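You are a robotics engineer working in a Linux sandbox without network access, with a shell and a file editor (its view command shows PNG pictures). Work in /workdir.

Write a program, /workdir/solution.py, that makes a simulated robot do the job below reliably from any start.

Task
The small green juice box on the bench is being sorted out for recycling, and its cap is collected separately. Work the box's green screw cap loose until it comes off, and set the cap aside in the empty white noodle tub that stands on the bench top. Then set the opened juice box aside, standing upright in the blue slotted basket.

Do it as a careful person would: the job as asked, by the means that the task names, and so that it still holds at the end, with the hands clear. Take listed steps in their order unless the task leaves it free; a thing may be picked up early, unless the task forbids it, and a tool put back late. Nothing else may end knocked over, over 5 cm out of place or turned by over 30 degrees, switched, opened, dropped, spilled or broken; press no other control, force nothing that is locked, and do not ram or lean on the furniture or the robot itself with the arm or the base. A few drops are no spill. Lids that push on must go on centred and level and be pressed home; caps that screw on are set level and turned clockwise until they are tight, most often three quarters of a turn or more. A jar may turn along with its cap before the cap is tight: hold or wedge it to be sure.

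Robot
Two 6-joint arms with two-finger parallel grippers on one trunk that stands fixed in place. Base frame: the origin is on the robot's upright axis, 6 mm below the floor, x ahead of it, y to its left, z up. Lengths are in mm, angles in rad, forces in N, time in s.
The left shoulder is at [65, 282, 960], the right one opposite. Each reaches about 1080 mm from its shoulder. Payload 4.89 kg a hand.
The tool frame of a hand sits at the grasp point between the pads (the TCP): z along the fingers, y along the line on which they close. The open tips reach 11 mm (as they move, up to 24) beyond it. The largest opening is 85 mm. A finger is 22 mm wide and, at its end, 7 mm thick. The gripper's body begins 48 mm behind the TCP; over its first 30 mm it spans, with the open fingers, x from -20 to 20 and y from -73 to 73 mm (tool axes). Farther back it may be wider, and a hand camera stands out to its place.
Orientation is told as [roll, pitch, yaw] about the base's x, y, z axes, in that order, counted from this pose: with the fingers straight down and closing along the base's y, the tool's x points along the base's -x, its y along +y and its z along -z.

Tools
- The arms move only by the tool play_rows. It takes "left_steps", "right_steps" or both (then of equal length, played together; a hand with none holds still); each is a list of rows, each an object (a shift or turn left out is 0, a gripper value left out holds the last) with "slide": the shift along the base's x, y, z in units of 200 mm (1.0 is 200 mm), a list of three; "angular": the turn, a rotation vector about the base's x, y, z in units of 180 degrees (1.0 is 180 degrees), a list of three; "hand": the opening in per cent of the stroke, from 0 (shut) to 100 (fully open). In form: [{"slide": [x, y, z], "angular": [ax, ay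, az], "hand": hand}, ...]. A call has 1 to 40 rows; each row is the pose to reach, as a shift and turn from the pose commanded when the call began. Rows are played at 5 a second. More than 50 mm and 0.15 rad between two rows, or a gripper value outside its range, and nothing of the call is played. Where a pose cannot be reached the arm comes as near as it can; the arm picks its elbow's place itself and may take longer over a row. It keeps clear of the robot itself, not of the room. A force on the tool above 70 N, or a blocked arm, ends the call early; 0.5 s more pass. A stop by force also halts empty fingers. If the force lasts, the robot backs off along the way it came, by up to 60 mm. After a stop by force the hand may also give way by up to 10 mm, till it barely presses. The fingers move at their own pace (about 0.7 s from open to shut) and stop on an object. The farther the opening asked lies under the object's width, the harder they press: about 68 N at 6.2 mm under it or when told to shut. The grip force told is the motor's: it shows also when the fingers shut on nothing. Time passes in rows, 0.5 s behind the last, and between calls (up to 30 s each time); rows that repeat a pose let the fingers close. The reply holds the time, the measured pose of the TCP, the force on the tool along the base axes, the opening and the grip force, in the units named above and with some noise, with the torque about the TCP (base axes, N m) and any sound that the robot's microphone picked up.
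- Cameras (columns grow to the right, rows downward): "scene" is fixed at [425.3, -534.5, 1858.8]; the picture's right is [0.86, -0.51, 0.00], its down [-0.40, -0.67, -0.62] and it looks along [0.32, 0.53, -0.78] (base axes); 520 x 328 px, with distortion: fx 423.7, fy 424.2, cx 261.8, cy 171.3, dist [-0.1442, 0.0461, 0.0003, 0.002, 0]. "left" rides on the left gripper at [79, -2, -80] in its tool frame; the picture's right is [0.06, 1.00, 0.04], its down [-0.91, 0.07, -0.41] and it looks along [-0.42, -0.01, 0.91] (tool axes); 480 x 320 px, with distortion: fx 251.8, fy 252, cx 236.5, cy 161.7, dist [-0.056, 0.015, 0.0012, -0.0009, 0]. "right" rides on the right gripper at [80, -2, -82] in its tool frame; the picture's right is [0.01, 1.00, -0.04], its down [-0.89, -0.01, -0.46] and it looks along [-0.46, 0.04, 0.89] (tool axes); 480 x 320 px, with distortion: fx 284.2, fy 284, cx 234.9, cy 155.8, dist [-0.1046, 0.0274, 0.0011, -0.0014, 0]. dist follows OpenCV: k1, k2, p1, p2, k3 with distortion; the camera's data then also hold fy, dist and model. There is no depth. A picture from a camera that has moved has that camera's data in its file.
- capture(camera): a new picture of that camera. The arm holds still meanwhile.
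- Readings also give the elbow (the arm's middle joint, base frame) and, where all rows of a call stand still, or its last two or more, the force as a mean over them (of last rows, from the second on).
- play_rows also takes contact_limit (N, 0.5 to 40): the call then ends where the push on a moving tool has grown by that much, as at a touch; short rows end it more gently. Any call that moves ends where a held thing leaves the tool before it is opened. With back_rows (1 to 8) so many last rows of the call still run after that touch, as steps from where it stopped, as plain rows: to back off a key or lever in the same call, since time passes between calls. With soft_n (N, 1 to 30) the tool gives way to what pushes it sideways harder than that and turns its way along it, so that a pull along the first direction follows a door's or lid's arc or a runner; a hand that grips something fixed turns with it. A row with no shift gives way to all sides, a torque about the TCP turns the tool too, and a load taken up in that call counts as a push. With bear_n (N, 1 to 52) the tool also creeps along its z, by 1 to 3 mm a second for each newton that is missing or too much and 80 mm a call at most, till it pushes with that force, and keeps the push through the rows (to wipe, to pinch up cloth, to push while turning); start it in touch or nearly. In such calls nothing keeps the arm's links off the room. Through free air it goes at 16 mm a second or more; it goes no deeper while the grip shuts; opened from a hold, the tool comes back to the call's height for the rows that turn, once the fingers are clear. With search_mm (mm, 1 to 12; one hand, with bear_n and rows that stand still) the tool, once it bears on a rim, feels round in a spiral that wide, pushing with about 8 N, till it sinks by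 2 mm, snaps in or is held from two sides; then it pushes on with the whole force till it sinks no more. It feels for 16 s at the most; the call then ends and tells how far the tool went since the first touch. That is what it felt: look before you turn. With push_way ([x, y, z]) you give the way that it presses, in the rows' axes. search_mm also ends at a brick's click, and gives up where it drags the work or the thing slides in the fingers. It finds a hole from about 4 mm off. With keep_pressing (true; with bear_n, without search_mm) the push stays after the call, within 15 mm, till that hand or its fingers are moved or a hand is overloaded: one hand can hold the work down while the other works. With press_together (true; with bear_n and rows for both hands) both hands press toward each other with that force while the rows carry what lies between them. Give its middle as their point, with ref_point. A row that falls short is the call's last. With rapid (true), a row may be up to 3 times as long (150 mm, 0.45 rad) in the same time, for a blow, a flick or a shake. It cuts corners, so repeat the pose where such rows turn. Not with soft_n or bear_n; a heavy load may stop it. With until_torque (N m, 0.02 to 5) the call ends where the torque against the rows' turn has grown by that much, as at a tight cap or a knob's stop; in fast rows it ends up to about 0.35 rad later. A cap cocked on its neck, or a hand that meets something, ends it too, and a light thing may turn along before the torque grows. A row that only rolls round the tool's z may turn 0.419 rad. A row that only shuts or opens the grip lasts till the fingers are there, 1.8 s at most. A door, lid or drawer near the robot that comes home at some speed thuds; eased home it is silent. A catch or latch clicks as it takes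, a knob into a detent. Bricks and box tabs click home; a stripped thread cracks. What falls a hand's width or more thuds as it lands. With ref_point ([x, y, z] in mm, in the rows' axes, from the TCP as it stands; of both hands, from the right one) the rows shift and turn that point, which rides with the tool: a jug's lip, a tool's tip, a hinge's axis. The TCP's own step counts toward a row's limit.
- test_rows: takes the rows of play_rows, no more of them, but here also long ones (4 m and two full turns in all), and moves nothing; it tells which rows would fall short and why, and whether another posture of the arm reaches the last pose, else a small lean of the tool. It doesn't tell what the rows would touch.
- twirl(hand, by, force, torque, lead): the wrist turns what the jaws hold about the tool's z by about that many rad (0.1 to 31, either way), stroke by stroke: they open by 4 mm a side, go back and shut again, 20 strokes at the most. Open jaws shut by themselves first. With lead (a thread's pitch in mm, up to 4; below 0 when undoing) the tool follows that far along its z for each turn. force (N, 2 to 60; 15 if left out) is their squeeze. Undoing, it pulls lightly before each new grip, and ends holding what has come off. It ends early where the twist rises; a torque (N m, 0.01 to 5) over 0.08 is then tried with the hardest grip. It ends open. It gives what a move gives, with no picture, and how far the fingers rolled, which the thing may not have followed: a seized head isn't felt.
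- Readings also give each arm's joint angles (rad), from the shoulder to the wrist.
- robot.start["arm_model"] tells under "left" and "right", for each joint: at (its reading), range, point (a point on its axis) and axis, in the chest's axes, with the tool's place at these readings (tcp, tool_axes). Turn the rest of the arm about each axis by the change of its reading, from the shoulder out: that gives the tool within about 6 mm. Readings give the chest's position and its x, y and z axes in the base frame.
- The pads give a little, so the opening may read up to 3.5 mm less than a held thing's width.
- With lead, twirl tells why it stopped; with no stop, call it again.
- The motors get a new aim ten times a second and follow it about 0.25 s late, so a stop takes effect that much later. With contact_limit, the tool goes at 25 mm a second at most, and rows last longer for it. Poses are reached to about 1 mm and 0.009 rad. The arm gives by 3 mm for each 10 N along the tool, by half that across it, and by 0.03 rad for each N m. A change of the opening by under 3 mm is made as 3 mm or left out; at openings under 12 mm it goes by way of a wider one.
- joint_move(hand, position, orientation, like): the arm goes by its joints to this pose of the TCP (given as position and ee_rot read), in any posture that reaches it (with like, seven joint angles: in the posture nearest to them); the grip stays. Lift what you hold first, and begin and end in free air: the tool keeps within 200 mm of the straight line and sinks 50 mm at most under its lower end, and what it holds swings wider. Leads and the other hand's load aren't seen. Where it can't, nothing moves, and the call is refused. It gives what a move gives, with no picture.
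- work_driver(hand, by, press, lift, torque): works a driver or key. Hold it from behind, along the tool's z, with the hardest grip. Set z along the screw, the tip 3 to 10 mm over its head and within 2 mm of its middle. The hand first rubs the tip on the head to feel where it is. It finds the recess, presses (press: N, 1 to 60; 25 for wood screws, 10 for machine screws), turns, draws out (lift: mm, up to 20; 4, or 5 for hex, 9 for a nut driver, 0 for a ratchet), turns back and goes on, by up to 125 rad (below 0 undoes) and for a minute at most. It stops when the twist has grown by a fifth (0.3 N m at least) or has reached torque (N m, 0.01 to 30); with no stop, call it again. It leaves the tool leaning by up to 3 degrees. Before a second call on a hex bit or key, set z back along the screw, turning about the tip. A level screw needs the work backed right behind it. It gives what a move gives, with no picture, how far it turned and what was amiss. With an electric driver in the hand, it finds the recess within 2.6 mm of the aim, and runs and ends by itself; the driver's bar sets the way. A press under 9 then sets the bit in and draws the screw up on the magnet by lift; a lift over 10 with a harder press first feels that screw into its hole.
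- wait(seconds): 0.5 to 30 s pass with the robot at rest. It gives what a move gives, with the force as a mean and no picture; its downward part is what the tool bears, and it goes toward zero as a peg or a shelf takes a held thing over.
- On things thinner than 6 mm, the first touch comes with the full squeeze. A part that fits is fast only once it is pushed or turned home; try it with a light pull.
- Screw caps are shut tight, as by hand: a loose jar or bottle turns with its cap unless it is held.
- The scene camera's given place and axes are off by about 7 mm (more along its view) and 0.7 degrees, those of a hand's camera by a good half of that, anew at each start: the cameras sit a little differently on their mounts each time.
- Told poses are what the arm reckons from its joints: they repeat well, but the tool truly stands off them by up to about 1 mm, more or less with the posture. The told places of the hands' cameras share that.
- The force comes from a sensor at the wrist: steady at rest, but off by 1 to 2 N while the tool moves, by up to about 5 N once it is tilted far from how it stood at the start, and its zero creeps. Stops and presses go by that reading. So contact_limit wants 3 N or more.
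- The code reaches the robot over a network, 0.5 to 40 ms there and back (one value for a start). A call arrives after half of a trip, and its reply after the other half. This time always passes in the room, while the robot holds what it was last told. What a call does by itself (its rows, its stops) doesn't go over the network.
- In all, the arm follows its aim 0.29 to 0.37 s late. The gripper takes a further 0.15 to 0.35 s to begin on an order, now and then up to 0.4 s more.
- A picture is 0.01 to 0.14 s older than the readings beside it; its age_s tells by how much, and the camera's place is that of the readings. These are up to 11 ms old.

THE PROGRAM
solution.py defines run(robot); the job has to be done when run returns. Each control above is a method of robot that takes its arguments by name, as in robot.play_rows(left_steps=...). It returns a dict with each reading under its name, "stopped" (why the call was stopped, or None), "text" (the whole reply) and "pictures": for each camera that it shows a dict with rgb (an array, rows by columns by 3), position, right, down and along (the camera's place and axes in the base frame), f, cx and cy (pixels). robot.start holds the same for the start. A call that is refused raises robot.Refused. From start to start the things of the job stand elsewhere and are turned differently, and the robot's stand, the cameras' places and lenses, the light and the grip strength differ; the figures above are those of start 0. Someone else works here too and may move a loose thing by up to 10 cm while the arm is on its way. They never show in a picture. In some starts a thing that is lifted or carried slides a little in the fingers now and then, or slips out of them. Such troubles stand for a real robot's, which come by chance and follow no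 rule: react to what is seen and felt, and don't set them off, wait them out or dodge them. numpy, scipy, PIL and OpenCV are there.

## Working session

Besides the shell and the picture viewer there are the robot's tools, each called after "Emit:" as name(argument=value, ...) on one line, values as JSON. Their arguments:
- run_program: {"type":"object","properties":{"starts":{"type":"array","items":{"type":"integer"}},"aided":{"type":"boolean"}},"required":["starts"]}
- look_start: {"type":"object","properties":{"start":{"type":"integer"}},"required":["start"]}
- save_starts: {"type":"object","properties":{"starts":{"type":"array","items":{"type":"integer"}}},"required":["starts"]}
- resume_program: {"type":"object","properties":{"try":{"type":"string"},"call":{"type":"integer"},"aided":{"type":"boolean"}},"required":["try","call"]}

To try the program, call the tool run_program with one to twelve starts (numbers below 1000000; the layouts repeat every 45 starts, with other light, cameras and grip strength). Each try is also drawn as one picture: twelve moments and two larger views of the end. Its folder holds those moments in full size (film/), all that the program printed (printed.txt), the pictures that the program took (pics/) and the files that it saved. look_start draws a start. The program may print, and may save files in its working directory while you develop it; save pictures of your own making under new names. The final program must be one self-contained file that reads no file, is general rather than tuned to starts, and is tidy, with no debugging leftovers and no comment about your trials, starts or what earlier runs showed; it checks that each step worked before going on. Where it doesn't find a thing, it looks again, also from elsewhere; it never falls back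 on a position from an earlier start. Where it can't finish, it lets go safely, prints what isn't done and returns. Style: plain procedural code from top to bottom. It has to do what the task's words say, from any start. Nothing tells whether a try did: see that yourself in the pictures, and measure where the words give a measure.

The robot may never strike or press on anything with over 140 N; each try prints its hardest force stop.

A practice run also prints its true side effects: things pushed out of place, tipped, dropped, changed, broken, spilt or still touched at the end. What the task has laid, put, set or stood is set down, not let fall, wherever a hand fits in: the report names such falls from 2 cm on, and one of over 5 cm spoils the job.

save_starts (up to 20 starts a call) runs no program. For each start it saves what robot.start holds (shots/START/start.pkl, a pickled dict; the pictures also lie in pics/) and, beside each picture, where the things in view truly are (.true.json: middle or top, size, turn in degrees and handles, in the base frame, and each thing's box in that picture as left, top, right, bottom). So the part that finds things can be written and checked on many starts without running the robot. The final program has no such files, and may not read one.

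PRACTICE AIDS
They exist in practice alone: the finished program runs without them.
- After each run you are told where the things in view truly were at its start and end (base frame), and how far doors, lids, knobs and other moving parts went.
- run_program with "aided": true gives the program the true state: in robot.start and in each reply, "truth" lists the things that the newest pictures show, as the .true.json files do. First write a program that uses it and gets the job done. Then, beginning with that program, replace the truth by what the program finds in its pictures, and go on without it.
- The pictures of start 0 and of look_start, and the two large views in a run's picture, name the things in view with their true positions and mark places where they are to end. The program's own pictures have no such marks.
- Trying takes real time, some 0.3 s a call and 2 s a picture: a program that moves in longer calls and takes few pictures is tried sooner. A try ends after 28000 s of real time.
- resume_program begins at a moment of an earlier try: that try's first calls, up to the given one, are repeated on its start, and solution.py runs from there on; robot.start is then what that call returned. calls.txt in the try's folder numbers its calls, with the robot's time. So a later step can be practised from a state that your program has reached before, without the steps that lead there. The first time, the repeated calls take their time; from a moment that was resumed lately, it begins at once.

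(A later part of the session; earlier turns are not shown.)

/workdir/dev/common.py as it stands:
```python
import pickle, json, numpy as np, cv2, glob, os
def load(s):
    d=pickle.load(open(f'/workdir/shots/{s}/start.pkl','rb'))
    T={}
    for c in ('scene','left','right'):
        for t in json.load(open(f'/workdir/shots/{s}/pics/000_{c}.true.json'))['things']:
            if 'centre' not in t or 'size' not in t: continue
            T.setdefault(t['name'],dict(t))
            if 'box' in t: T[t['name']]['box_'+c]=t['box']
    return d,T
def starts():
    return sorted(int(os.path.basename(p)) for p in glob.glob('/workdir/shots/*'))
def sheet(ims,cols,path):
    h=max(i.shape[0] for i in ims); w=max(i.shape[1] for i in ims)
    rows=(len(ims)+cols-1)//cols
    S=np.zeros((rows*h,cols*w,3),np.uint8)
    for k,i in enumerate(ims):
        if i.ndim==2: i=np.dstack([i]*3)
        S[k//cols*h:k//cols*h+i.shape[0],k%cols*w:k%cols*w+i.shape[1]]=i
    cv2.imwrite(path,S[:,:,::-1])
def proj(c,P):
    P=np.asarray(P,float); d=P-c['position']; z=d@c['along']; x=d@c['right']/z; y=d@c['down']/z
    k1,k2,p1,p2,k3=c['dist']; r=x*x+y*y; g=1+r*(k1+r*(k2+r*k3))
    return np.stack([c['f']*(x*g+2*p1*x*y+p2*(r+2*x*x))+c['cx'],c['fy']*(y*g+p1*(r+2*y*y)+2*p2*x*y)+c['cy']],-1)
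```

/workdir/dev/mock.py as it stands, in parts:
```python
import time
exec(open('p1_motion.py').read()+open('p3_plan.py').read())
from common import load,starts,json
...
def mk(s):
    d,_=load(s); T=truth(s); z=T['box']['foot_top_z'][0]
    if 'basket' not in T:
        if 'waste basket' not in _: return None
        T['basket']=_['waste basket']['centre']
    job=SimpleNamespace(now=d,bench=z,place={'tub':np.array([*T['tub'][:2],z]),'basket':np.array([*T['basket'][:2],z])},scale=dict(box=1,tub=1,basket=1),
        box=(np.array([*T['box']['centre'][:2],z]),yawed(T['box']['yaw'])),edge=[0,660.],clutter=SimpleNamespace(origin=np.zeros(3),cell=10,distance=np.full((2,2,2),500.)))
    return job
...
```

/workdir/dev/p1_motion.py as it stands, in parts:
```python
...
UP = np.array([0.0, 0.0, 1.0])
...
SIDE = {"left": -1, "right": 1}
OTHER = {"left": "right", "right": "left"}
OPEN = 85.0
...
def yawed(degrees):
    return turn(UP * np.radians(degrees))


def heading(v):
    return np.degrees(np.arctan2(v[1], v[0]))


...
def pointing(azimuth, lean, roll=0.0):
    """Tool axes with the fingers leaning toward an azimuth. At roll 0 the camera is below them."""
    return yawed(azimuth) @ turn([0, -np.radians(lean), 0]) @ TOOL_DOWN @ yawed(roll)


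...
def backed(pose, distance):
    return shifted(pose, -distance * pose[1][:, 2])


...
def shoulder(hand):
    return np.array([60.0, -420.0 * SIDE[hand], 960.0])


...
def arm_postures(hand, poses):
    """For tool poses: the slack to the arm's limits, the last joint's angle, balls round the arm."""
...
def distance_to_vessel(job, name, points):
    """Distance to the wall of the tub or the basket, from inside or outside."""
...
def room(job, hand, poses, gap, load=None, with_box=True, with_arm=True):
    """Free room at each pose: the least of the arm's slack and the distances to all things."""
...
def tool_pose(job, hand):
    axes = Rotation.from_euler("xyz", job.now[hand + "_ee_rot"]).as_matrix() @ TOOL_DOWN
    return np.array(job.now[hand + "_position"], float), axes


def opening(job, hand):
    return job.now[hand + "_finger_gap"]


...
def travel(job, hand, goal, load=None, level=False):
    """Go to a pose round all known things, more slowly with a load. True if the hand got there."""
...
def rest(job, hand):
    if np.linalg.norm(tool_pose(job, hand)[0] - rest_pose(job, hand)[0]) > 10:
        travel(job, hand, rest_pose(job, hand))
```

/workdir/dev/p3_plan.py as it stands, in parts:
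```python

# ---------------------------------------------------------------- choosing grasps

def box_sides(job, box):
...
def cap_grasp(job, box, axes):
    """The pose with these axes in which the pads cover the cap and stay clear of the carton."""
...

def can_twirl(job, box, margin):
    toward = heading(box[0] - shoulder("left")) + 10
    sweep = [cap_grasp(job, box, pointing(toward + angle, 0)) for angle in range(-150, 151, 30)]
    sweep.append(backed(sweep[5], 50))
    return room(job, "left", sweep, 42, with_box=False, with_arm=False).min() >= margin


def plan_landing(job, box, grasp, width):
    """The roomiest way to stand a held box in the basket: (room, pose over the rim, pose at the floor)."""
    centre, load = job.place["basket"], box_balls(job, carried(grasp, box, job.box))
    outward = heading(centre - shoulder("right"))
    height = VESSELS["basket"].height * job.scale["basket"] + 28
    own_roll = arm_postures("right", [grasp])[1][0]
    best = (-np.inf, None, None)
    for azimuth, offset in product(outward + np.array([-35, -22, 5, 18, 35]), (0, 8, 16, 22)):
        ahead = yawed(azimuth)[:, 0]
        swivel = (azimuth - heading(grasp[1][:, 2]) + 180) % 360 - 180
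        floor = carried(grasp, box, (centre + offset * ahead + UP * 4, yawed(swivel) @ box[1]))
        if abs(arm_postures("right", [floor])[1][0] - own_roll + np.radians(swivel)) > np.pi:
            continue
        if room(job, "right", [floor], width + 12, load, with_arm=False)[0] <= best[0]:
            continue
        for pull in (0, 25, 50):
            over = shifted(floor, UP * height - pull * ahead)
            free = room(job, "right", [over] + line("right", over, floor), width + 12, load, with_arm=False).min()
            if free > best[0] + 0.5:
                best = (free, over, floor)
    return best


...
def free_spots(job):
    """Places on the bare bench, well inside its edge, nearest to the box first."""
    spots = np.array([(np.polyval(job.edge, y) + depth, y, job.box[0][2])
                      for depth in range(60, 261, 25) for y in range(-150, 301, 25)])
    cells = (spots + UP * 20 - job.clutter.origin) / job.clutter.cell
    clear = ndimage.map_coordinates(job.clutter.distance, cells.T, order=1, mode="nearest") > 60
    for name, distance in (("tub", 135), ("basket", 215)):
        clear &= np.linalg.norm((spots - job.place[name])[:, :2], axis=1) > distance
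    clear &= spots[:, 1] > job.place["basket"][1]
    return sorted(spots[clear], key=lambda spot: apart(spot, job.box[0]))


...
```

```bash
cd /workdir/dev; python3 - <<'E'
s=open('p3_plan.py').read()
a=s.index('def can_twirl'); b=s.index('def plan_landing')
s=s[:a]+'''def plan_twirl(job, box, margin):
    """The left hand's pose on the cap from which a whole stroke has room, or None."""
    outward = heading(box[0] - shoulder("left"))
    for first in (-50, -30, -70, -10, -90, 10, -110, 30, -130):
        stroke = [cap_grasp(job, box, pointing(outward + first + angle, 0)) for angle in range(-10, 131, 20)]
        stroke += [backed(stroke[0], 45), backed(stroke[-1], 45)]
        if room(job, "left", stroke, 42, with_box=False, with_arm=False).min() >= margin:
            return cap_grasp(job, box, pointing(outward + first, 0))
    return None


'''+s[b:]
s=s.replace('can_twirl','plan_twirl').replace('(("tub", 135), ("basket", 215))','(("tub", 110), ("basket", 180))')
s=s.replace('''# ---------------------------------------------------------------- choosing grasps
''','''# ---------------------------------------------------------------- choosing poses and grasps

def view_pairs(job, hand, target, distance):
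    """Pairs of poses, side by side, from which a hand's camera looks down on a point; best first."""
    eye, along = job.mount[hand]
    outward, now = heading(target - shoulder(hand)), tool_pose(job, hand)
    options = []
    for stretch, lean, angle, roll in product((1, 1.25, 1.55), (0, 15, 30, 45), range(-100, 101, 40), (0, 180)):
        axes, far = pointing(outward + angle, lean, roll), distance * stretch
        sight = axes @ along
        pair = [(target - far * sight - axes @ eye + s * 0.2 * far * axes[:, 1], axes) for s in (-1, 1)]
        slant = np.degrees(np.arccos(-sight[2]))
        if slant < 50 and room(job, hand, pair, OPEN, with_arm=False).min() > 22:
            rays = np.concatenate([np.linspace(target, p + axes @ eye, 12) for p, _ in pair])
            hidden = distance_to_vessel(job, "basket", rays).min() < 25
            twist = np.ptp(arm_postures(hand, [now, pair[0]])[1])
            options.append((max(slant, 22) + 40 * stretch + 4 * twist + 60 * hidden, pair))
    return sorted(options, key=lambda option: option[0])

''')
open('p3_plan.py','w').write(s)
s=open('mock.py').read()
s=s.replace("""        if 'waste basket' not in _: return None
        T['basket']=_['waste basket']['centre']""","""        T['basket']=_['waste basket']['centre'] if 'waste basket' in _ else {28:(890,-130),30:(930,-80),31:(930,-20),33:(880,-40)}[s]""")
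open('mock.py','w').write(s)
E
cat > e4.py <<'E'

import pickle
def run(robot):
    job=SimpleNamespace(robot=robot,now=robot.start,bench=None,place={},scale=dict(box=1,tub=1,basket=1),box=None,clutter=None,holding=dict(left=None,right=None),mount={})
    V=[]
    def snap(c,tag):
        r=robot.capture(camera=c); v=dict(r['pictures'][c]); v.update(tag=tag,camera=c,truth=r['truth'])
        if c in SIDE: v.update(tool=tool_pose(job,c),gap=opening(job,c))
        V.append(v)
    for h in SIDE:
        p,R=tool_pose(job,h); c=robot.start['pictures'][h]; job.mount[h]=((c['position']-p)@R,c['along']@R)
    for h,x,y,z,az,lean in [('left',560,520,1150,-8,16),('left',700,300,1180,0,2),('right',520,-250,1150,15,18),('right',690,-20,1180,5,6)]:
        print(travel(job,h,(np.array([x,y,z],float),pointing(az,lean)))); snap(h,'survey')
    snap('scene','scene')
    T={}
    for v in V:
        for t in v['truth']:
            if t['name']=='blue waste basket': T['basket']=t['top']
            if t['name']=='waste basket' and t['centre'][1]<200: T['basket']=t['centre']
            if t['name']=='juice box': T['box']=t
            if t['name']=='noodle tub': T['tub']=t['centre']
    z=job.bench=T['box']['foot_top_z'][0]
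    job.place={k:np.array([*T[k][:2],z]) for k in ('tub','basket')}; job.box=(np.array([*T['box']['centre'][:2],z]),yawed(T['box']['yaw']))
    rest(job,'right')
    for tag,hand,target,dist in [('tub','left',job.place['tub']+UP*85,210),('box','left',job.box[0]+UP*110,190),('box','right',job.box[0]+UP*110,190),('basket','right',job.place['basket']+UP*210,300)]:
        rest(job,OTHER[hand])
        for cost,pair in view_pairs(job,hand,target,dist)[:4]:
            if travel(job,hand,pair[0]):
                snap(hand,tag); travel(job,hand,pair[1]); snap(hand,tag); print(tag,hand,round(cost)); break
        else: print('no view',tag,hand)
    pickle.dump(V,open('views.pkl','wb'))
E
cat p1_motion.py p3_plan.py e4.py > ../solution.py; python3 mock.py | grep -E "NO|^(20|26|16) "
```

```text
13 NO MOVE 0
16 move left lean 10 room 21 by 60 to [820. 200.] route 25 [15] | hold az 19 w 36.5 | lift az 19 lean 22 w 36.5 room 14 route 25 0.7s
20 move left lean 0 room 31 by 21 to [720. 150.] route 25 [15] | hold az 53 w 36.5 | lift az 53 lean 22 w 36.5 room 15 route 25 0.8s
26 move left lean 20 room 36 by 55 to [770.   0.] route 25 [15] | hold az 39 w 36.5 | lift az 39 lean 27 w 36.5 room 0 route 25 1.5s
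```

Emit:
run_program(starts=[0,5,13,17,20,24], aided=true)

```text
start 0: the program ran to its end; ended at 32 s after 28 calls; force stops 0; side effects: none; picture: runs/008_start0/film.png
truly, at the start (base frame, mm): juice box middle [828.0, 204.0, 825.0], turned -68.0 degrees; noodle tub middle [746.0, 314.0, 809.0], turned -121.0 degrees; lid middle [828.0, 204.0, 882.0], turned -68.0 degrees; waste basket middle [937.0, -97.0, 871.0], turned 5.0 degrees; paper ball middle [1036.0, -189.0, 787.0], turned 9.0 degrees
truly, at the end (base frame, mm): juice box middle [828.0, 204.0, 825.0], turned -68.0 degrees; noodle tub middle [746.0, 314.0, 809.0], turned -121.0 degrees; blue waste basket top [937.0, -97.0, 770.0], turned 5.0 degrees; waste basket middle [937.0, -97.0, 871.0], turned 5.0 degrees; lid middle [828.0, 204.0, 882.0], turned -68.0 degrees; paper ball middle [1036.0, -189.0, 787.0], turned 9.0 degrees
True
True
True
True
tub left 65
box left 64
box right 73
basket right 62

start 5: the program ran to its end; ended at 33 s after 27 calls; force stops 0; side effects: none; picture: runs/008_start5/film.png
truly, at the start (base frame, mm): juice box middle [855.0, 81.0, 812.0], turned 84.0 degrees; noodle tub middle [799.0, 510.0, 796.0], turned -159.0 degrees; blue waste basket top [956.0, -69.0, 757.0], turned 13.0 degrees; lid middle [855.0, 81.0, 869.0], turned 84.0 degrees; waste basket middle [956.0, -69.0, 858.0], turned 13.0 degrees
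truly, at the end (base frame, mm): juice box middle [855.0, 81.0, 812.0], turned 84.0 degrees; noodle tub middle [799.0, 510.0, 796.0], turned -159.0 degrees; blue waste basket top [956.0, -69.0, 757.0], turned 13.0 degrees; waste basket middle [956.0, -69.0, 858.0], turned 13.0 degrees; lid middle [855.0, 81.0, 869.0], turned 84.0 degrees; paper ball middle [1093.0, -196.0, 774.0], turned -68.0 degrees
True
True
True
True
tub left 63
box left 68
box right 71
basket right 66

start 13: the program ran to its end; ended at 29 s after 24 calls; force stops 0; side effects: none; picture: runs/008_start13/film.png
truly, at the start (base frame, mm): juice box middle [1042.0, -98.0, 814.0], turned -93.0 degrees; noodle tub middle [742.0, 224.0, 798.0], turned 20.0 degrees; waste basket middle [897.0, -122.0, 861.0], turned -3.0 degrees
truly, at the end (base frame, mm): juice box middle [1042.0, -98.0, 814.0], turned -93.0 degrees; noodle tub middle [742.0, 224.0, 798.0], turned 20.0 degrees; blue waste basket top [897.0, -122.0, 759.0], turned -3.0 degrees; waste basket middle [897.0, -122.0, 861.0], turned -3.0 degrees; lid middle [1042.0, -98.0, 871.0], turned -93.0 degrees; paper ball middle [936.0, -270.0, 776.0], turned -2.0 degrees
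True
True
True
True
tub left 64
no view box left
box right 155
basket right 63

start 17: the program ran to its end; ended at 33 s after 27 calls; force stops 0; side effects: none; picture: runs/008_start17/film.png
truly, at the start (base frame, mm): juice box middle [833.0, 59.0, 824.0], turned 137.0 degrees; noodle tub middle [849.0, 190.0, 808.0], turned 34.0 degrees; blue waste basket top [847.0, -149.0, 769.0], turned 2.0 degrees; lid middle [833.0, 59.0, 881.0], turned 137.0 degrees; waste basket middle [847.0, -149.0, 870.0], turned 2.0 degrees
truly, at the end (base frame, mm): juice box middle [833.0, 59.0, 824.0], turned 137.0 degrees; noodle tub middle [849.0, 190.0, 808.0], turned 34.0 degrees; blue waste basket top [847.0, -149.0, 769.0], turned 2.0 degrees; waste basket middle [847.0, -149.0, 870.0], turned 2.0 degrees; lid middle [833.0, 59.0, 881.0], turned 137.0 degrees
True
True
True
True
tub left 63
box left 68
box right 70
basket right 64

start 20: the program ran to its end; ended at 31 s after 27 calls; force stops 0; side effects: none; picture: runs/008_start20/film.png
truly, at the start (base frame, mm): juice box middle [735.0, 165.0, 816.0], turned -152.0 degrees; noodle tub middle [731.0, 268.0, 800.0], turned 76.0 degrees; lid middle [735.0, 165.0, 873.0], turned -152.0 degrees; waste basket middle [861.0, -6.0, 863.0], turned 0.0 degrees; outer folded bag strip middle [993.0, 375.0, 769.0], its own corners [[885.0, 432.0, 758.0], [888.0, 312.0, 758.0], [995.0, 315.0, 758.0], [992.0, 435.0, 758.0]], 37% lying open; paper ball middle [977.0, 162.0, 779.0], turned -38.0 degrees; bin bag roll middle [1013.0, 375.0, 776.0], turned -88.0 degrees; inner folded bag strip middle [1013.0, 375.0, 774.0], its own corners [[993.0, 435.0, 758.0],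 [996.0, 315.0, 758.0], [1018.0, 316.0, 758.0], [1014.0, 435.0, 758.0]], 15% lying open; green basket's bag middle [986.0, 596.0, 896.0]
truly, at the end (base frame, mm): juice box middle [735.0, 165.0, 816.0], turned -152.0 degrees; noodle tub middle [731.0, 268.0, 800.0], turned 76.0 degrees; blue waste basket top [861.0, -6.0, 761.0], turned 0.0 degrees; waste basket middle [861.0, -6.0, 863.0], turned 0.0 degrees; lid middle [735.0, 165.0, 873.0], turned -152.0 degrees; paper ball middle [986.0, -128.0, 777.0], turned -60.0 degrees
True
True
True
True
tub left 65
box left 62
box right 70
basket right 65

start 24: the program ran to its end; ended at 34 s after 28 calls; force stops 0; side effects: none; picture: runs/008_start24/film.png
truly, at the start (base frame, mm): juice box middle [815.0, 294.0, 823.0], turned 0.0 degrees; noodle tub middle [829.0, 420.0, 806.0], turned -123.0 degrees; blue waste basket top [930.0, -110.0, 767.0], turned 7.0 degrees; lid middle [815.0, 294.0, 880.0], turned 0.0 degrees
truly, at the end (base frame, mm): juice box middle [815.0, 294.0, 823.0], turned 0.0 degrees; noodle tub middle [829.0, 420.0, 806.0], turned -123.0 degrees; blue waste basket top [930.0, -110.0, 767.0], turned 7.0 degrees; waste basket middle [930.0, -110.0, 869.0], turned 7.0 degrees; lid middle [815.0, 294.0, 880.0], turned 0.0 degrees; paper ball middle [1055.0, -189.0, 783.0], turned 11.0 degrees
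True
True
True
True
solution.py:322: RuntimeWarning: invalid value encountered in arccos
  slant = np.degrees(np.arccos(-sight[2]))
tub left 67
box left 62
box right 73
basket right 62
```

```bash
cd /workdir/dev; sed -i 's/np.degrees(np.arccos(-sight\[2\]))/np.degrees(np.arccos(min(-sight[2], 1)))/' p3_plan.py; cat > b.py <<'E'
from common import *
ims=[];im2=[]
for s in (0,5,13,17,20,24):
    V=pickle.load(open(f'../runs/008_start{s}/views.pkl','rb'))
    ims+=[v['rgb'] for v in V if v['tag']=='survey']
    im2+=[[v for v in V if v['tag']==t][k]['rgb'] for t,k in (('tub',0),('box',0),('box',-1),('basket',0))]
sheet(ims[:16],4,'../view/a.png'); sheet(im2[8:],4,'../view/b.png')
E
python3 b.py
```

```text
(no output)
```

View /workdir/view/a.png

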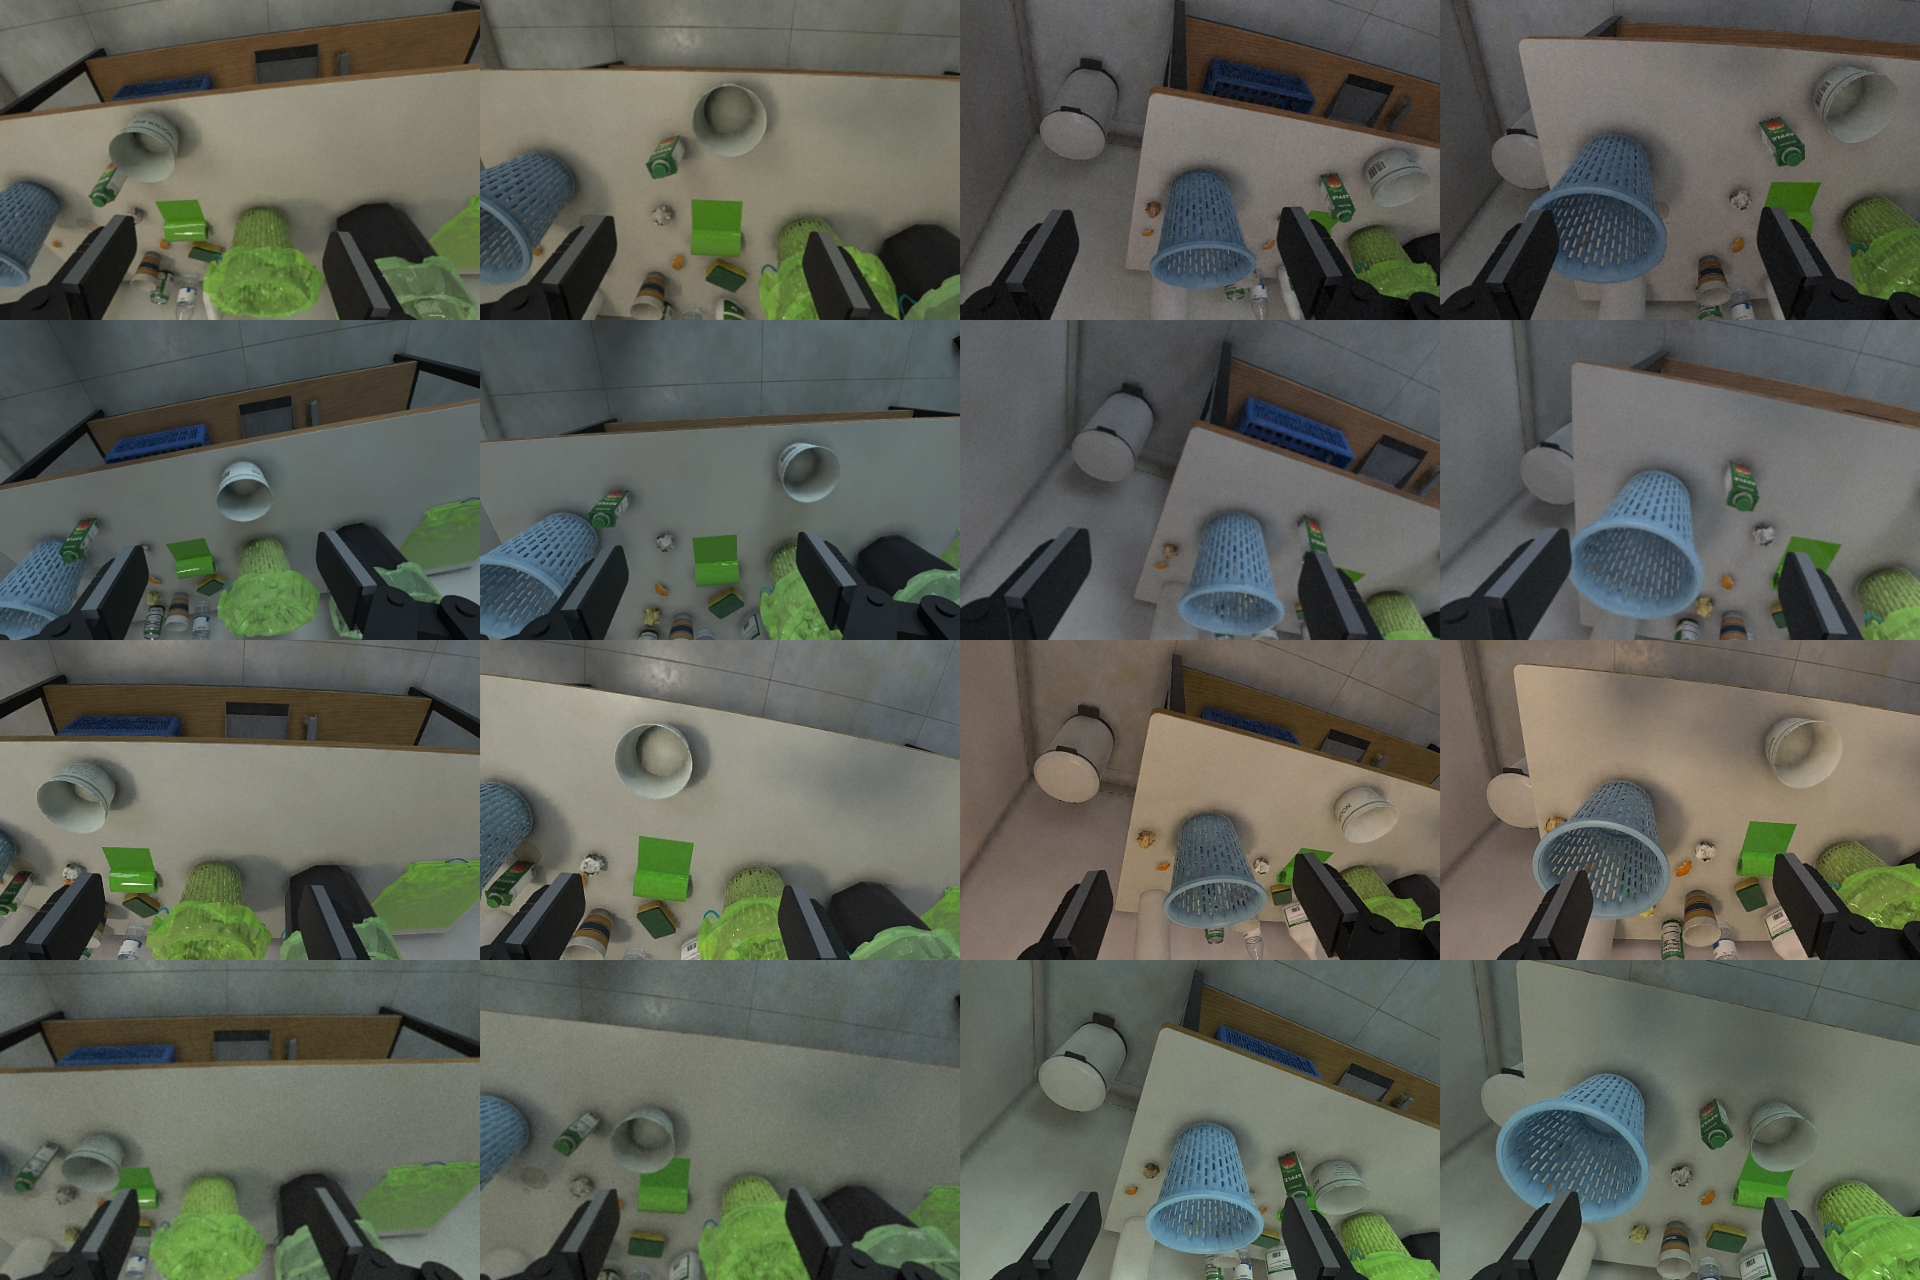

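View /workdir/view/b.png

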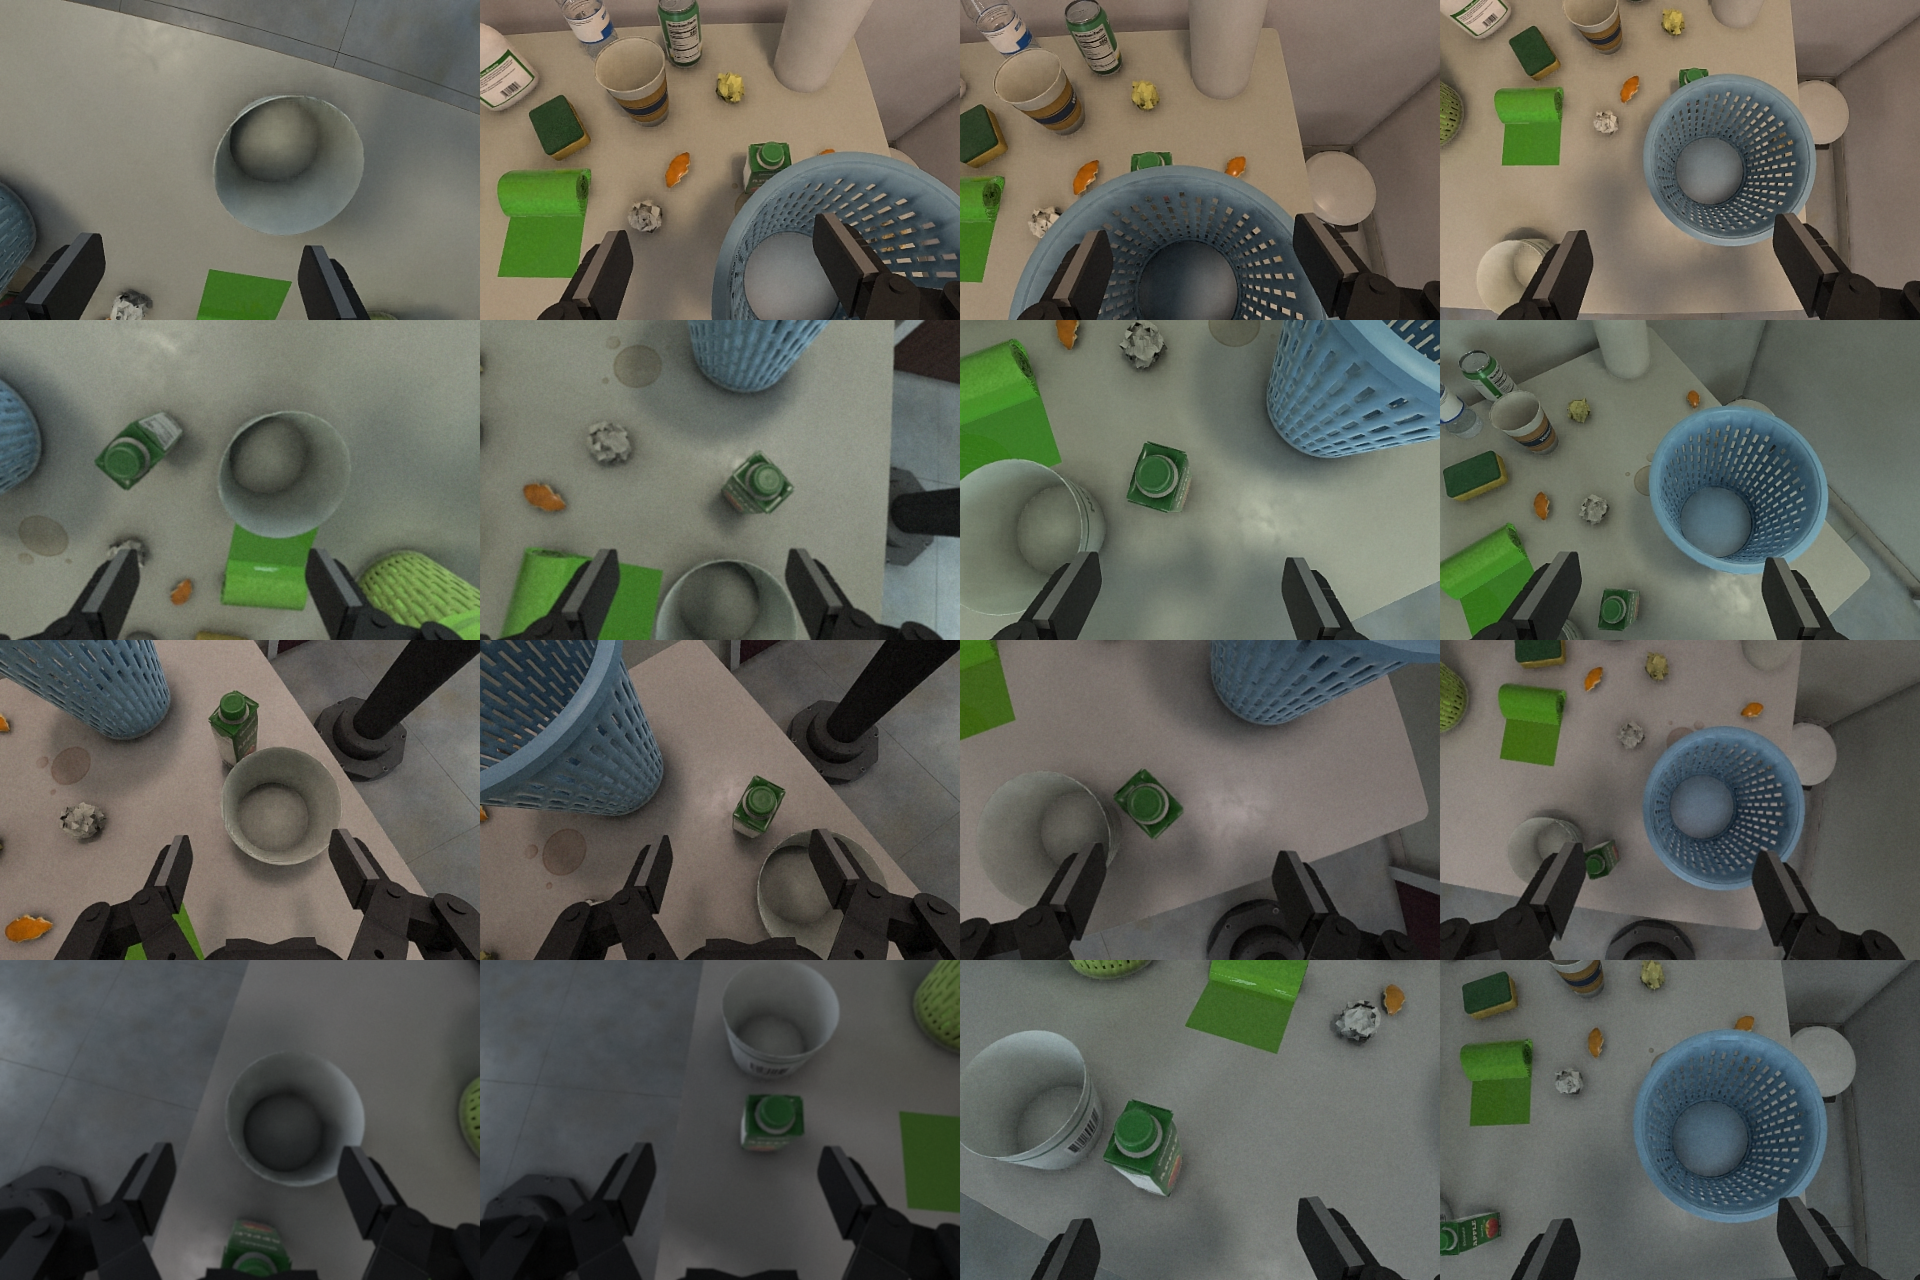

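```bash
cd /workdir/dev; python3 - <<'E'
s=open('e4.py').read()
a=s.index("    for h,x,y,z,az,lean in"); b=s.index("    snap('scene'")
s=s[:a]+'''    for h,x,y,z,az,lean,roll in [('left',570,420,1150,-10,10,0),('left',800,190,1170,5,22,180),('left',810,480,1190,15,22,180),('right',560,-200,1150,25,10,0),('right',770,10,1160,5,25,180),('right',830,-210,1180,-8,25,180)]:
        if not travel(job,h,(np.array([x,y,z],float),pointing(az,lean,roll))): print('fail',h,x,y)
        snap(h,'survey')
'''+s[b:]
s=s.replace("; print(tag,hand,round(cost))","").replace("    rest(job,'right')\n","")
open('e4.py','w').write(s)
E
cat p1_motion.py p3_plan.py e4.py > ../solution.py; cat > c.py <<'E'
from mock import *
for h,x,y,z,az,lean,roll in [('left',570,420,1150,-10,10,0),('left',800,190,1170,5,22,180),('left',810,480,1190,15,22,180),('left',810,480,1190,30,22,180),('left',800,190,1170,-20,22,180),('left',810,480,1190,-5,22,180),('right',560,-200,1150,25,10,0),('right',770,10,1160,5,25,180),('right',830,-210,1180,-8,25,180)]:
    print(h,x,y,az,[np.round(a,2) for a in arm_postures(h,[(np.array([x,y,z],float),pointing(az,lean,roll))])[:2]])
E
python3 c.py; sed -i "s/('left',800,190,1170,5,22,180),('left',810,480,1190,15,22,180)/('left',800,190,1170,-20,22,180),('left',810,480,1190,-5,22,180)/" e4.py; cat p1_motion.py p3_plan.py e4.py > ../solution.py
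```

```text
left 570 420 -10 [array([171.03]), array([-0.47])]
left 800 190 5 [array([53.87]), array([-2.92])]
left 810 480 15 [array([-35.4]), array([-3.14])]
left 810 480 30 [array([75.42]), array([-2.86])]
left 800 190 -20 [array([56.77]), array([2.91])]
left 810 480 -5 [array([110.26]), array([2.77])]
right 560 -200 25 [array([173.45]), array([-0.29])]
right 770 10 5 [array([76.69]), array([-2.83])]
right 830 -210 -8 [array([62.41]), array([-2.89])]
```

Emit:
run_program(starts=[1,4,6,9,13,14,16,18,20,23,26,29], aided=true)

```text
start 1: the program ran to its end; ended at 48 s after 34 calls; force stops 0; side effects: none; picture: runs/009_start1/film.png
truly, at the start (base frame, mm): juice box middle [771.0, 48.0, 822.0], turned 123.0 degrees; noodle tub middle [781.0, 409.0, 806.0], turned -36.0 degrees; blue waste basket top [912.0, -129.0, 767.0], turned -1.0 degrees; lid middle [771.0, 48.0, 879.0], turned 123.0 degrees; waste basket middle [912.0, -129.0, 869.0], turned -1.0 degrees
truly, at the end (base frame, mm): juice box middle [771.0, 48.0, 822.0], turned 123.0 degrees; noodle tub middle [781.0, 409.0, 806.0], turned -36.0 degrees; blue waste basket top [912.0, -129.0, 767.0], turned -1.0 degrees; waste basket middle [912.0, -129.0, 869.0], turned -1.0 degrees; paper ball middle [1017.0, -232.0, 783.0], turned -49.0 degrees; lid middle [771.0, 48.0, 879.0], turned 123.0 degrees; orange peel middle [1085.0, -224.0, 769.0], turned 96.0 degrees

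start 4: the program ran to its end; ended at 47 s after 34 calls; force stops 0; side effects: none; picture: runs/009_start4/film.png
truly, at the start (base frame, mm): juice box middle [840.0, 291.0, 819.0], turned -1.0 degrees; noodle tub middle [726.0, 274.0, 803.0], turned -116.0 degrees; blue waste basket top [898.0, -46.0, 764.0], turned -12.0 degrees; lid middle [840.0, 291.0, 876.0], turned -1.0 degrees; waste basket middle [898.0, -46.0, 865.0], turned -12.0 degrees
truly, at the end (base frame, mm): juice box middle [840.0, 291.0, 819.0], turned -1.0 degrees; noodle tub middle [726.0, 274.0, 803.0], turned -116.0 degrees; blue waste basket top [898.0, -46.0, 764.0], turned -12.0 degrees; waste basket middle [898.0, -46.0, 865.0], turned -12.0 degrees; lid middle [840.0, 291.0, 876.0], turned -1.0 degrees; paper ball middle [1023.0, -169.0, 779.0], turned -15.0 degrees

start 6: the program ran to its end; ended at 58 s after 36 calls; force stops 0; side effects: none; picture: runs/009_start6/film.png
truly, at the start (base frame, mm): juice box middle [798.0, 283.0, 824.0], turned -12.0 degrees; noodle tub middle [851.0, 546.0, 808.0], turned -165.0 degrees; lid middle [798.0, 283.0, 881.0], turned -12.0 degrees; waste basket middle [934.0, 0.0, 871.0], turned 0.0 degrees
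truly, at the end (base frame, mm): juice box middle [798.0, 283.0, 824.0], turned -12.0 degrees; noodle tub middle [851.0, 546.0, 808.0], turned -165.0 degrees; blue waste basket top [934.0, 0.0, 769.0], turned 0.0 degrees; waste basket middle [934.0, 0.0, 871.0], turned 0.0 degrees; lid middle [798.0, 283.0, 881.0], turned -12.0 degrees; paper ball middle [1052.0, -141.0, 786.0], turned -76.0 degrees; orange peel middle [1137.0, -94.0, 771.0], turned 85.0 degrees

start 9: the program ran to its end; ended at 46 s after 33 calls; force stops 0; side effects: none; picture: runs/009_start9/film.png
truly, at the start (base frame, mm): juice box middle [741.0, -65.0, 826.0], turned -30.0 degrees; noodle tub middle [847.0, 369.0, 809.0], turned -76.0 degrees; blue waste basket top [868.0, -138.0, 770.0], turned 1.0 degrees; lid middle [741.0, -65.0, 883.0], turned -30.0 degrees; waste basket middle [868.0, -138.0, 872.0], turned 1.0 degrees
truly, at the end (base frame, mm): juice box middle [741.0, -65.0, 826.0], turned -30.0 degrees; noodle tub middle [847.0, 369.0, 809.0], turned -76.0 degrees; blue waste basket top [868.0, -138.0, 770.0], turned 1.0 degrees; lid middle [741.0, -65.0, 883.0], turned -30.0 degrees; waste basket middle [868.0, -138.0, 872.0], turned 1.0 degrees; paper ball middle [943.0, -259.0, 787.0], turned -48.0 degrees

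start 13: the program ran to its end; ended at 44 s after 30 calls; force stops 0; side effects: none; picture: runs/009_start13/film.png
truly, at the start (base frame, mm): juice box middle [1042.0, -98.0, 814.0], turned -93.0 degrees; noodle tub middle [742.0, 224.0, 798.0], turned 20.0 degrees; waste basket middle [897.0, -122.0, 861.0], turned -3.0 degrees
truly, at the end (base frame, mm): juice box middle [1042.0, -98.0, 814.0], turned -93.0 degrees; noodle tub middle [742.0, 224.0, 798.0], turned 20.0 degrees; blue waste basket top [897.0, -122.0, 759.0], turned -3.0 degrees; waste basket middle [897.0, -122.0, 861.0], turned -3.0 degrees; lid middle [1042.0, -98.0, 871.0], turned -93.0 degrees; paper ball middle [936.0, -270.0, 776.0], turned -2.0 degrees
no view box left

start 14: the program ran to its end; ended at 49 s after 34 calls; force stops 0; side effects: none; picture: runs/009_start14/film.png
truly, at the start (base frame, mm): juice box middle [823.0, 206.0, 811.0], turned -143.0 degrees; noodle tub middle [724.0, 580.0, 795.0], turned -28.0 degrees; blue waste basket top [879.0, -48.0, 756.0], turned -1.0 degrees; lid middle [823.0, 206.0, 868.0], turned -143.0 degrees; green basket's bag middle [961.0, 589.0, 891.0]; green basket's bag drawstring middle [968.0, 595.0, 894.0]; waste basket middle [962.0, 588.0, 858.0], turned 4.0 degrees; waste basket middle [879.0, -48.0, 858.0], turned -1.0 degrees; orange peel middle [961.0, 588.0, 833.0], turned 74.0 degrees; paper ball middle [924.0, 256.0, 776.0], turned -107.0 degrees; outer folded bag strip middle [979.0, 369.0, 764.0], its own corners [[869.0, 421.0, 753.0], [877.0, 301.0, 753.0], [984.0, 309.0, 753.0], [975.0, 428.0, 753.0]], 37% lying open; wad of stained kitchen paper middle [963.0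, 588.0, 792.0], turned 89.0 degrees; bin bag roll middle [999.0, 370.0, 771.0], turned -86.0 degrees; inner folded bag strip middle [998.0, 370.0, 769.0], its own corners [[976.0, 428.0, 753.0], [985.0, 309.0, 753.0], [1006.0, 310.0, 754.0], [997.0, 430.0, 754.0]], 15% lying open
truly, at the end (base frame, mm): juice box middle [823.0, 206.0, 811.0], turned -143.0 degrees; noodle tub middle [724.0, 580.0, 795.0], turned -28.0 degrees; blue waste basket top [879.0, -48.0, 756.0], turned -1.0 degrees; waste basket middle [879.0, -48.0, 858.0], turned -1.0 degrees; lid middle [823.0, 206.0, 868.0], turned -143.0 degrees; paper ball middle [990.0, -90.0, 773.0], turned -19.0 degrees

start 16: the program ran to its end; ended at 47 s after 34 calls; force stops 0; side effects: none; picture: runs/009_start16/film.png
truly, at the start (base frame, mm): juice box middle [867.0, 162.0, 823.0], turned 44.0 degrees; noodle tub middle [690.0, 355.0, 807.0], turned 88.0 degrees; blue waste basket top [881.0, 14.0, 768.0], turned 14.0 degrees; waste basket middle [881.0, 14.0, 869.0], turned 14.0 degrees; paper ball middle [951.0, -111.0, 785.0], turned -47.0 degrees; lid middle [867.0, 162.0, 880.0], turned 44.0 degrees
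truly, at the end (base frame, mm): juice box middle [867.0, 162.0, 823.0], turned 44.0 degrees; noodle tub middle [690.0, 355.0, 807.0], turned 88.0 degrees; blue waste basket top [881.0, 14.0, 768.0], turned 14.0 degrees; waste basket middle [881.0, 14.0, 869.0], turned 14.0 degrees; lid middle [867.0, 162.0, 880.0], turned 44.0 degrees; paper ball middle [951.0, -111.0, 785.0], turned -47.0 degrees

start 18: the program ran to its end; ended at 42 s after 29 calls; force stops 0; side effects: none; picture: runs/009_start18/film.png
truly, at the start (base frame, mm): juice box middle [1024.0, 213.0, 823.0], turned -155.0 degrees; noodle tub middle [765.0, 599.0, 806.0], turned 49.0 degrees; blue waste basket top [869.0, 20.0, 767.0], turned 11.0 degrees; waste basket middle [869.0, 20.0, 869.0], turned 11.0 degrees; green basket's bag middle [949.0, 629.0, 902.0]; green basket's bag drawstring middle [956.0, 635.0, 905.0]; waste basket middle [950.0, 628.0, 869.0], turned 6.0 degrees
truly, at the end (base frame, mm): juice box middle [1024.0, 213.0, 823.0], turned -155.0 degrees; noodle tub middle [765.0, 599.0, 806.0], turned 49.0 degrees; blue waste basket top [869.0, 20.0, 767.0], turned 11.0 degrees; waste basket middle [869.0, 20.0, 869.0], turned 11.0 degrees; paper ball middle [980.0, -96.0, 783.0], turned 23.0 degrees; lid middle [1024.0, 213.0, 880.0], turned -155.0 degrees
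no view box right

start 20: the program ran to its end; ended at 45 s after 33 calls; force stops 0; side effects: none; picture: runs/009_start20/film.png
truly, at the start (base frame, mm): juice box middle [735.0, 165.0, 816.0], turned -152.0 degrees; noodle tub middle [731.0, 268.0, 800.0], turned 76.0 degrees; lid middle [735.0, 165.0, 873.0], turned -152.0 degrees; waste basket middle [861.0, -6.0, 863.0], turned 0.0 degrees; outer folded bag strip middle [993.0, 375.0, 769.0], its own corners [[885.0, 432.0, 758.0], [888.0, 312.0, 758.0], [995.0, 315.0, 758.0], [992.0, 435.0, 758.0]], 37% lying open; paper ball middle [977.0, 162.0, 779.0], turned -38.0 degrees; bin bag roll middle [1013.0, 375.0, 776.0], turned -88.0 degrees; inner folded bag strip middle [1013.0, 375.0, 774.0], its own corners [[993.0, 435.0, 758.0], [996.0, 315.0, 758.0], [1018.0, 316.0, 758.0], [1014.0, 435.0, 758.0]], 15% lying open; green basket's bag middle [986.0, 596.0, 896.0]
truly, at the end (base frame, mm): juice box middle [735.0, 165.0, 816.0], turned -152.0 degrees; noodle tub middle [731.0, 268.0, 800.0], turned 76.0 degrees; blue waste basket top [861.0, -6.0, 761.0], turned 0.0 degrees; waste basket middle [861.0, -6.0, 863.0], turned 0.0 degrees; lid middle [735.0, 165.0, 873.0], turned -152.0 degrees; paper ball middle [986.0, -128.0, 777.0], turned -60.0 degrees
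truly, parts that move: light switch rocker turns from -7 (shut) to 7 (open) degrees: 7 at the start, 7 to 7 on the way, 7 at the end

start 23: the program ran to its end; ended at 45 s after 33 calls; force stops 0; side effects: none; picture: runs/009_start23/film.png
truly, at the start (base frame, mm): juice box middle [931.0, 88.0, 822.0], turned -67.0 degrees; noodle tub middle [750.0, 295.0, 806.0], turned 65.0 degrees; waste basket middle [947.0, -66.0, 868.0], turned 16.0 degrees
truly, at the end (base frame, mm): juice box middle [931.0, 88.0, 822.0], turned -67.0 degrees; noodle tub middle [750.0, 295.0, 806.0], turned 65.0 degrees; blue waste basket top [947.0, -66.0, 767.0], turned 16.0 degrees; waste basket middle [947.0, -66.0, 868.0], turned 16.0 degrees; lid middle [931.0, 88.0, 879.0], turned -67.0 degrees; paper ball middle [1055.0, -149.0, 785.0], turned -17.0 degrees; orange peel middle [1110.0, -117.0, 769.0], turned 130.0 degrees

start 26: the program ran to its end; ended at 45 s after 33 calls; force stops 0; side effects: none; picture: runs/009_start26/film.png
truly, at the start (base frame, mm): juice box middle [825.0, 0.0, 828.0], turned -11.0 degrees; noodle tub middle [860.0, 231.0, 811.0], turned -124.0 degrees; blue waste basket top [972.0, -11.0, 772.0], turned 3.0 degrees; lid middle [825.0, 0.0, 885.0], turned -11.0 degrees
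truly, at the end (base frame, mm): juice box middle [825.0, 0.0, 828.0], turned -11.0 degrees; noodle tub middle [860.0, 231.0, 811.0], turned -124.0 degrees; blue waste basket top [972.0, -11.0, 772.0], turned 3.0 degrees; lid middle [825.0, 0.0, 885.0], turned -11.0 degrees; waste basket middle [972.0, -11.0, 874.0], turned 3.0 degrees; paper ball middle [1014.0, -146.0, 789.0], turned -47.0 degrees

start 29: the program ran to its end; ended at 54 s after 34 calls; force stops 0; side effects: none; picture: runs/009_start29/film.png
truly, at the start (base frame, mm): juice box middle [790.0, -93.0, 826.0], turned 82.0 degrees; noodle tub middle [823.0, 425.0, 809.0], turned -88.0 degrees; blue waste basket top [927.0, -146.0, 770.0], turned -1.0 degrees; lid middle [790.0, -93.0, 883.0], turned 82.0 degrees; waste basket middle [927.0, -146.0, 872.0], turned -1.0 degrees
truly, at the end (base frame, mm): juice box middle [790.0, -93.0, 826.0], turned 82.0 degrees; noodle tub middle [823.0, 425.0, 809.0], turned -88.0 degrees; blue waste basket top [927.0, -146.0, 770.0], turned -1.0 degrees; waste basket middle [927.0, -146.0, 872.0], turned -1.0 degrees; lid middle [790.0, -93.0, 883.0], turned 82.0 degrees; paper ball middle [1048.0, -299.0, 786.0], turned -29.0 degrees; orange peel middle [1126.0, -253.0, 772.0], turned 83.0 degrees
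```

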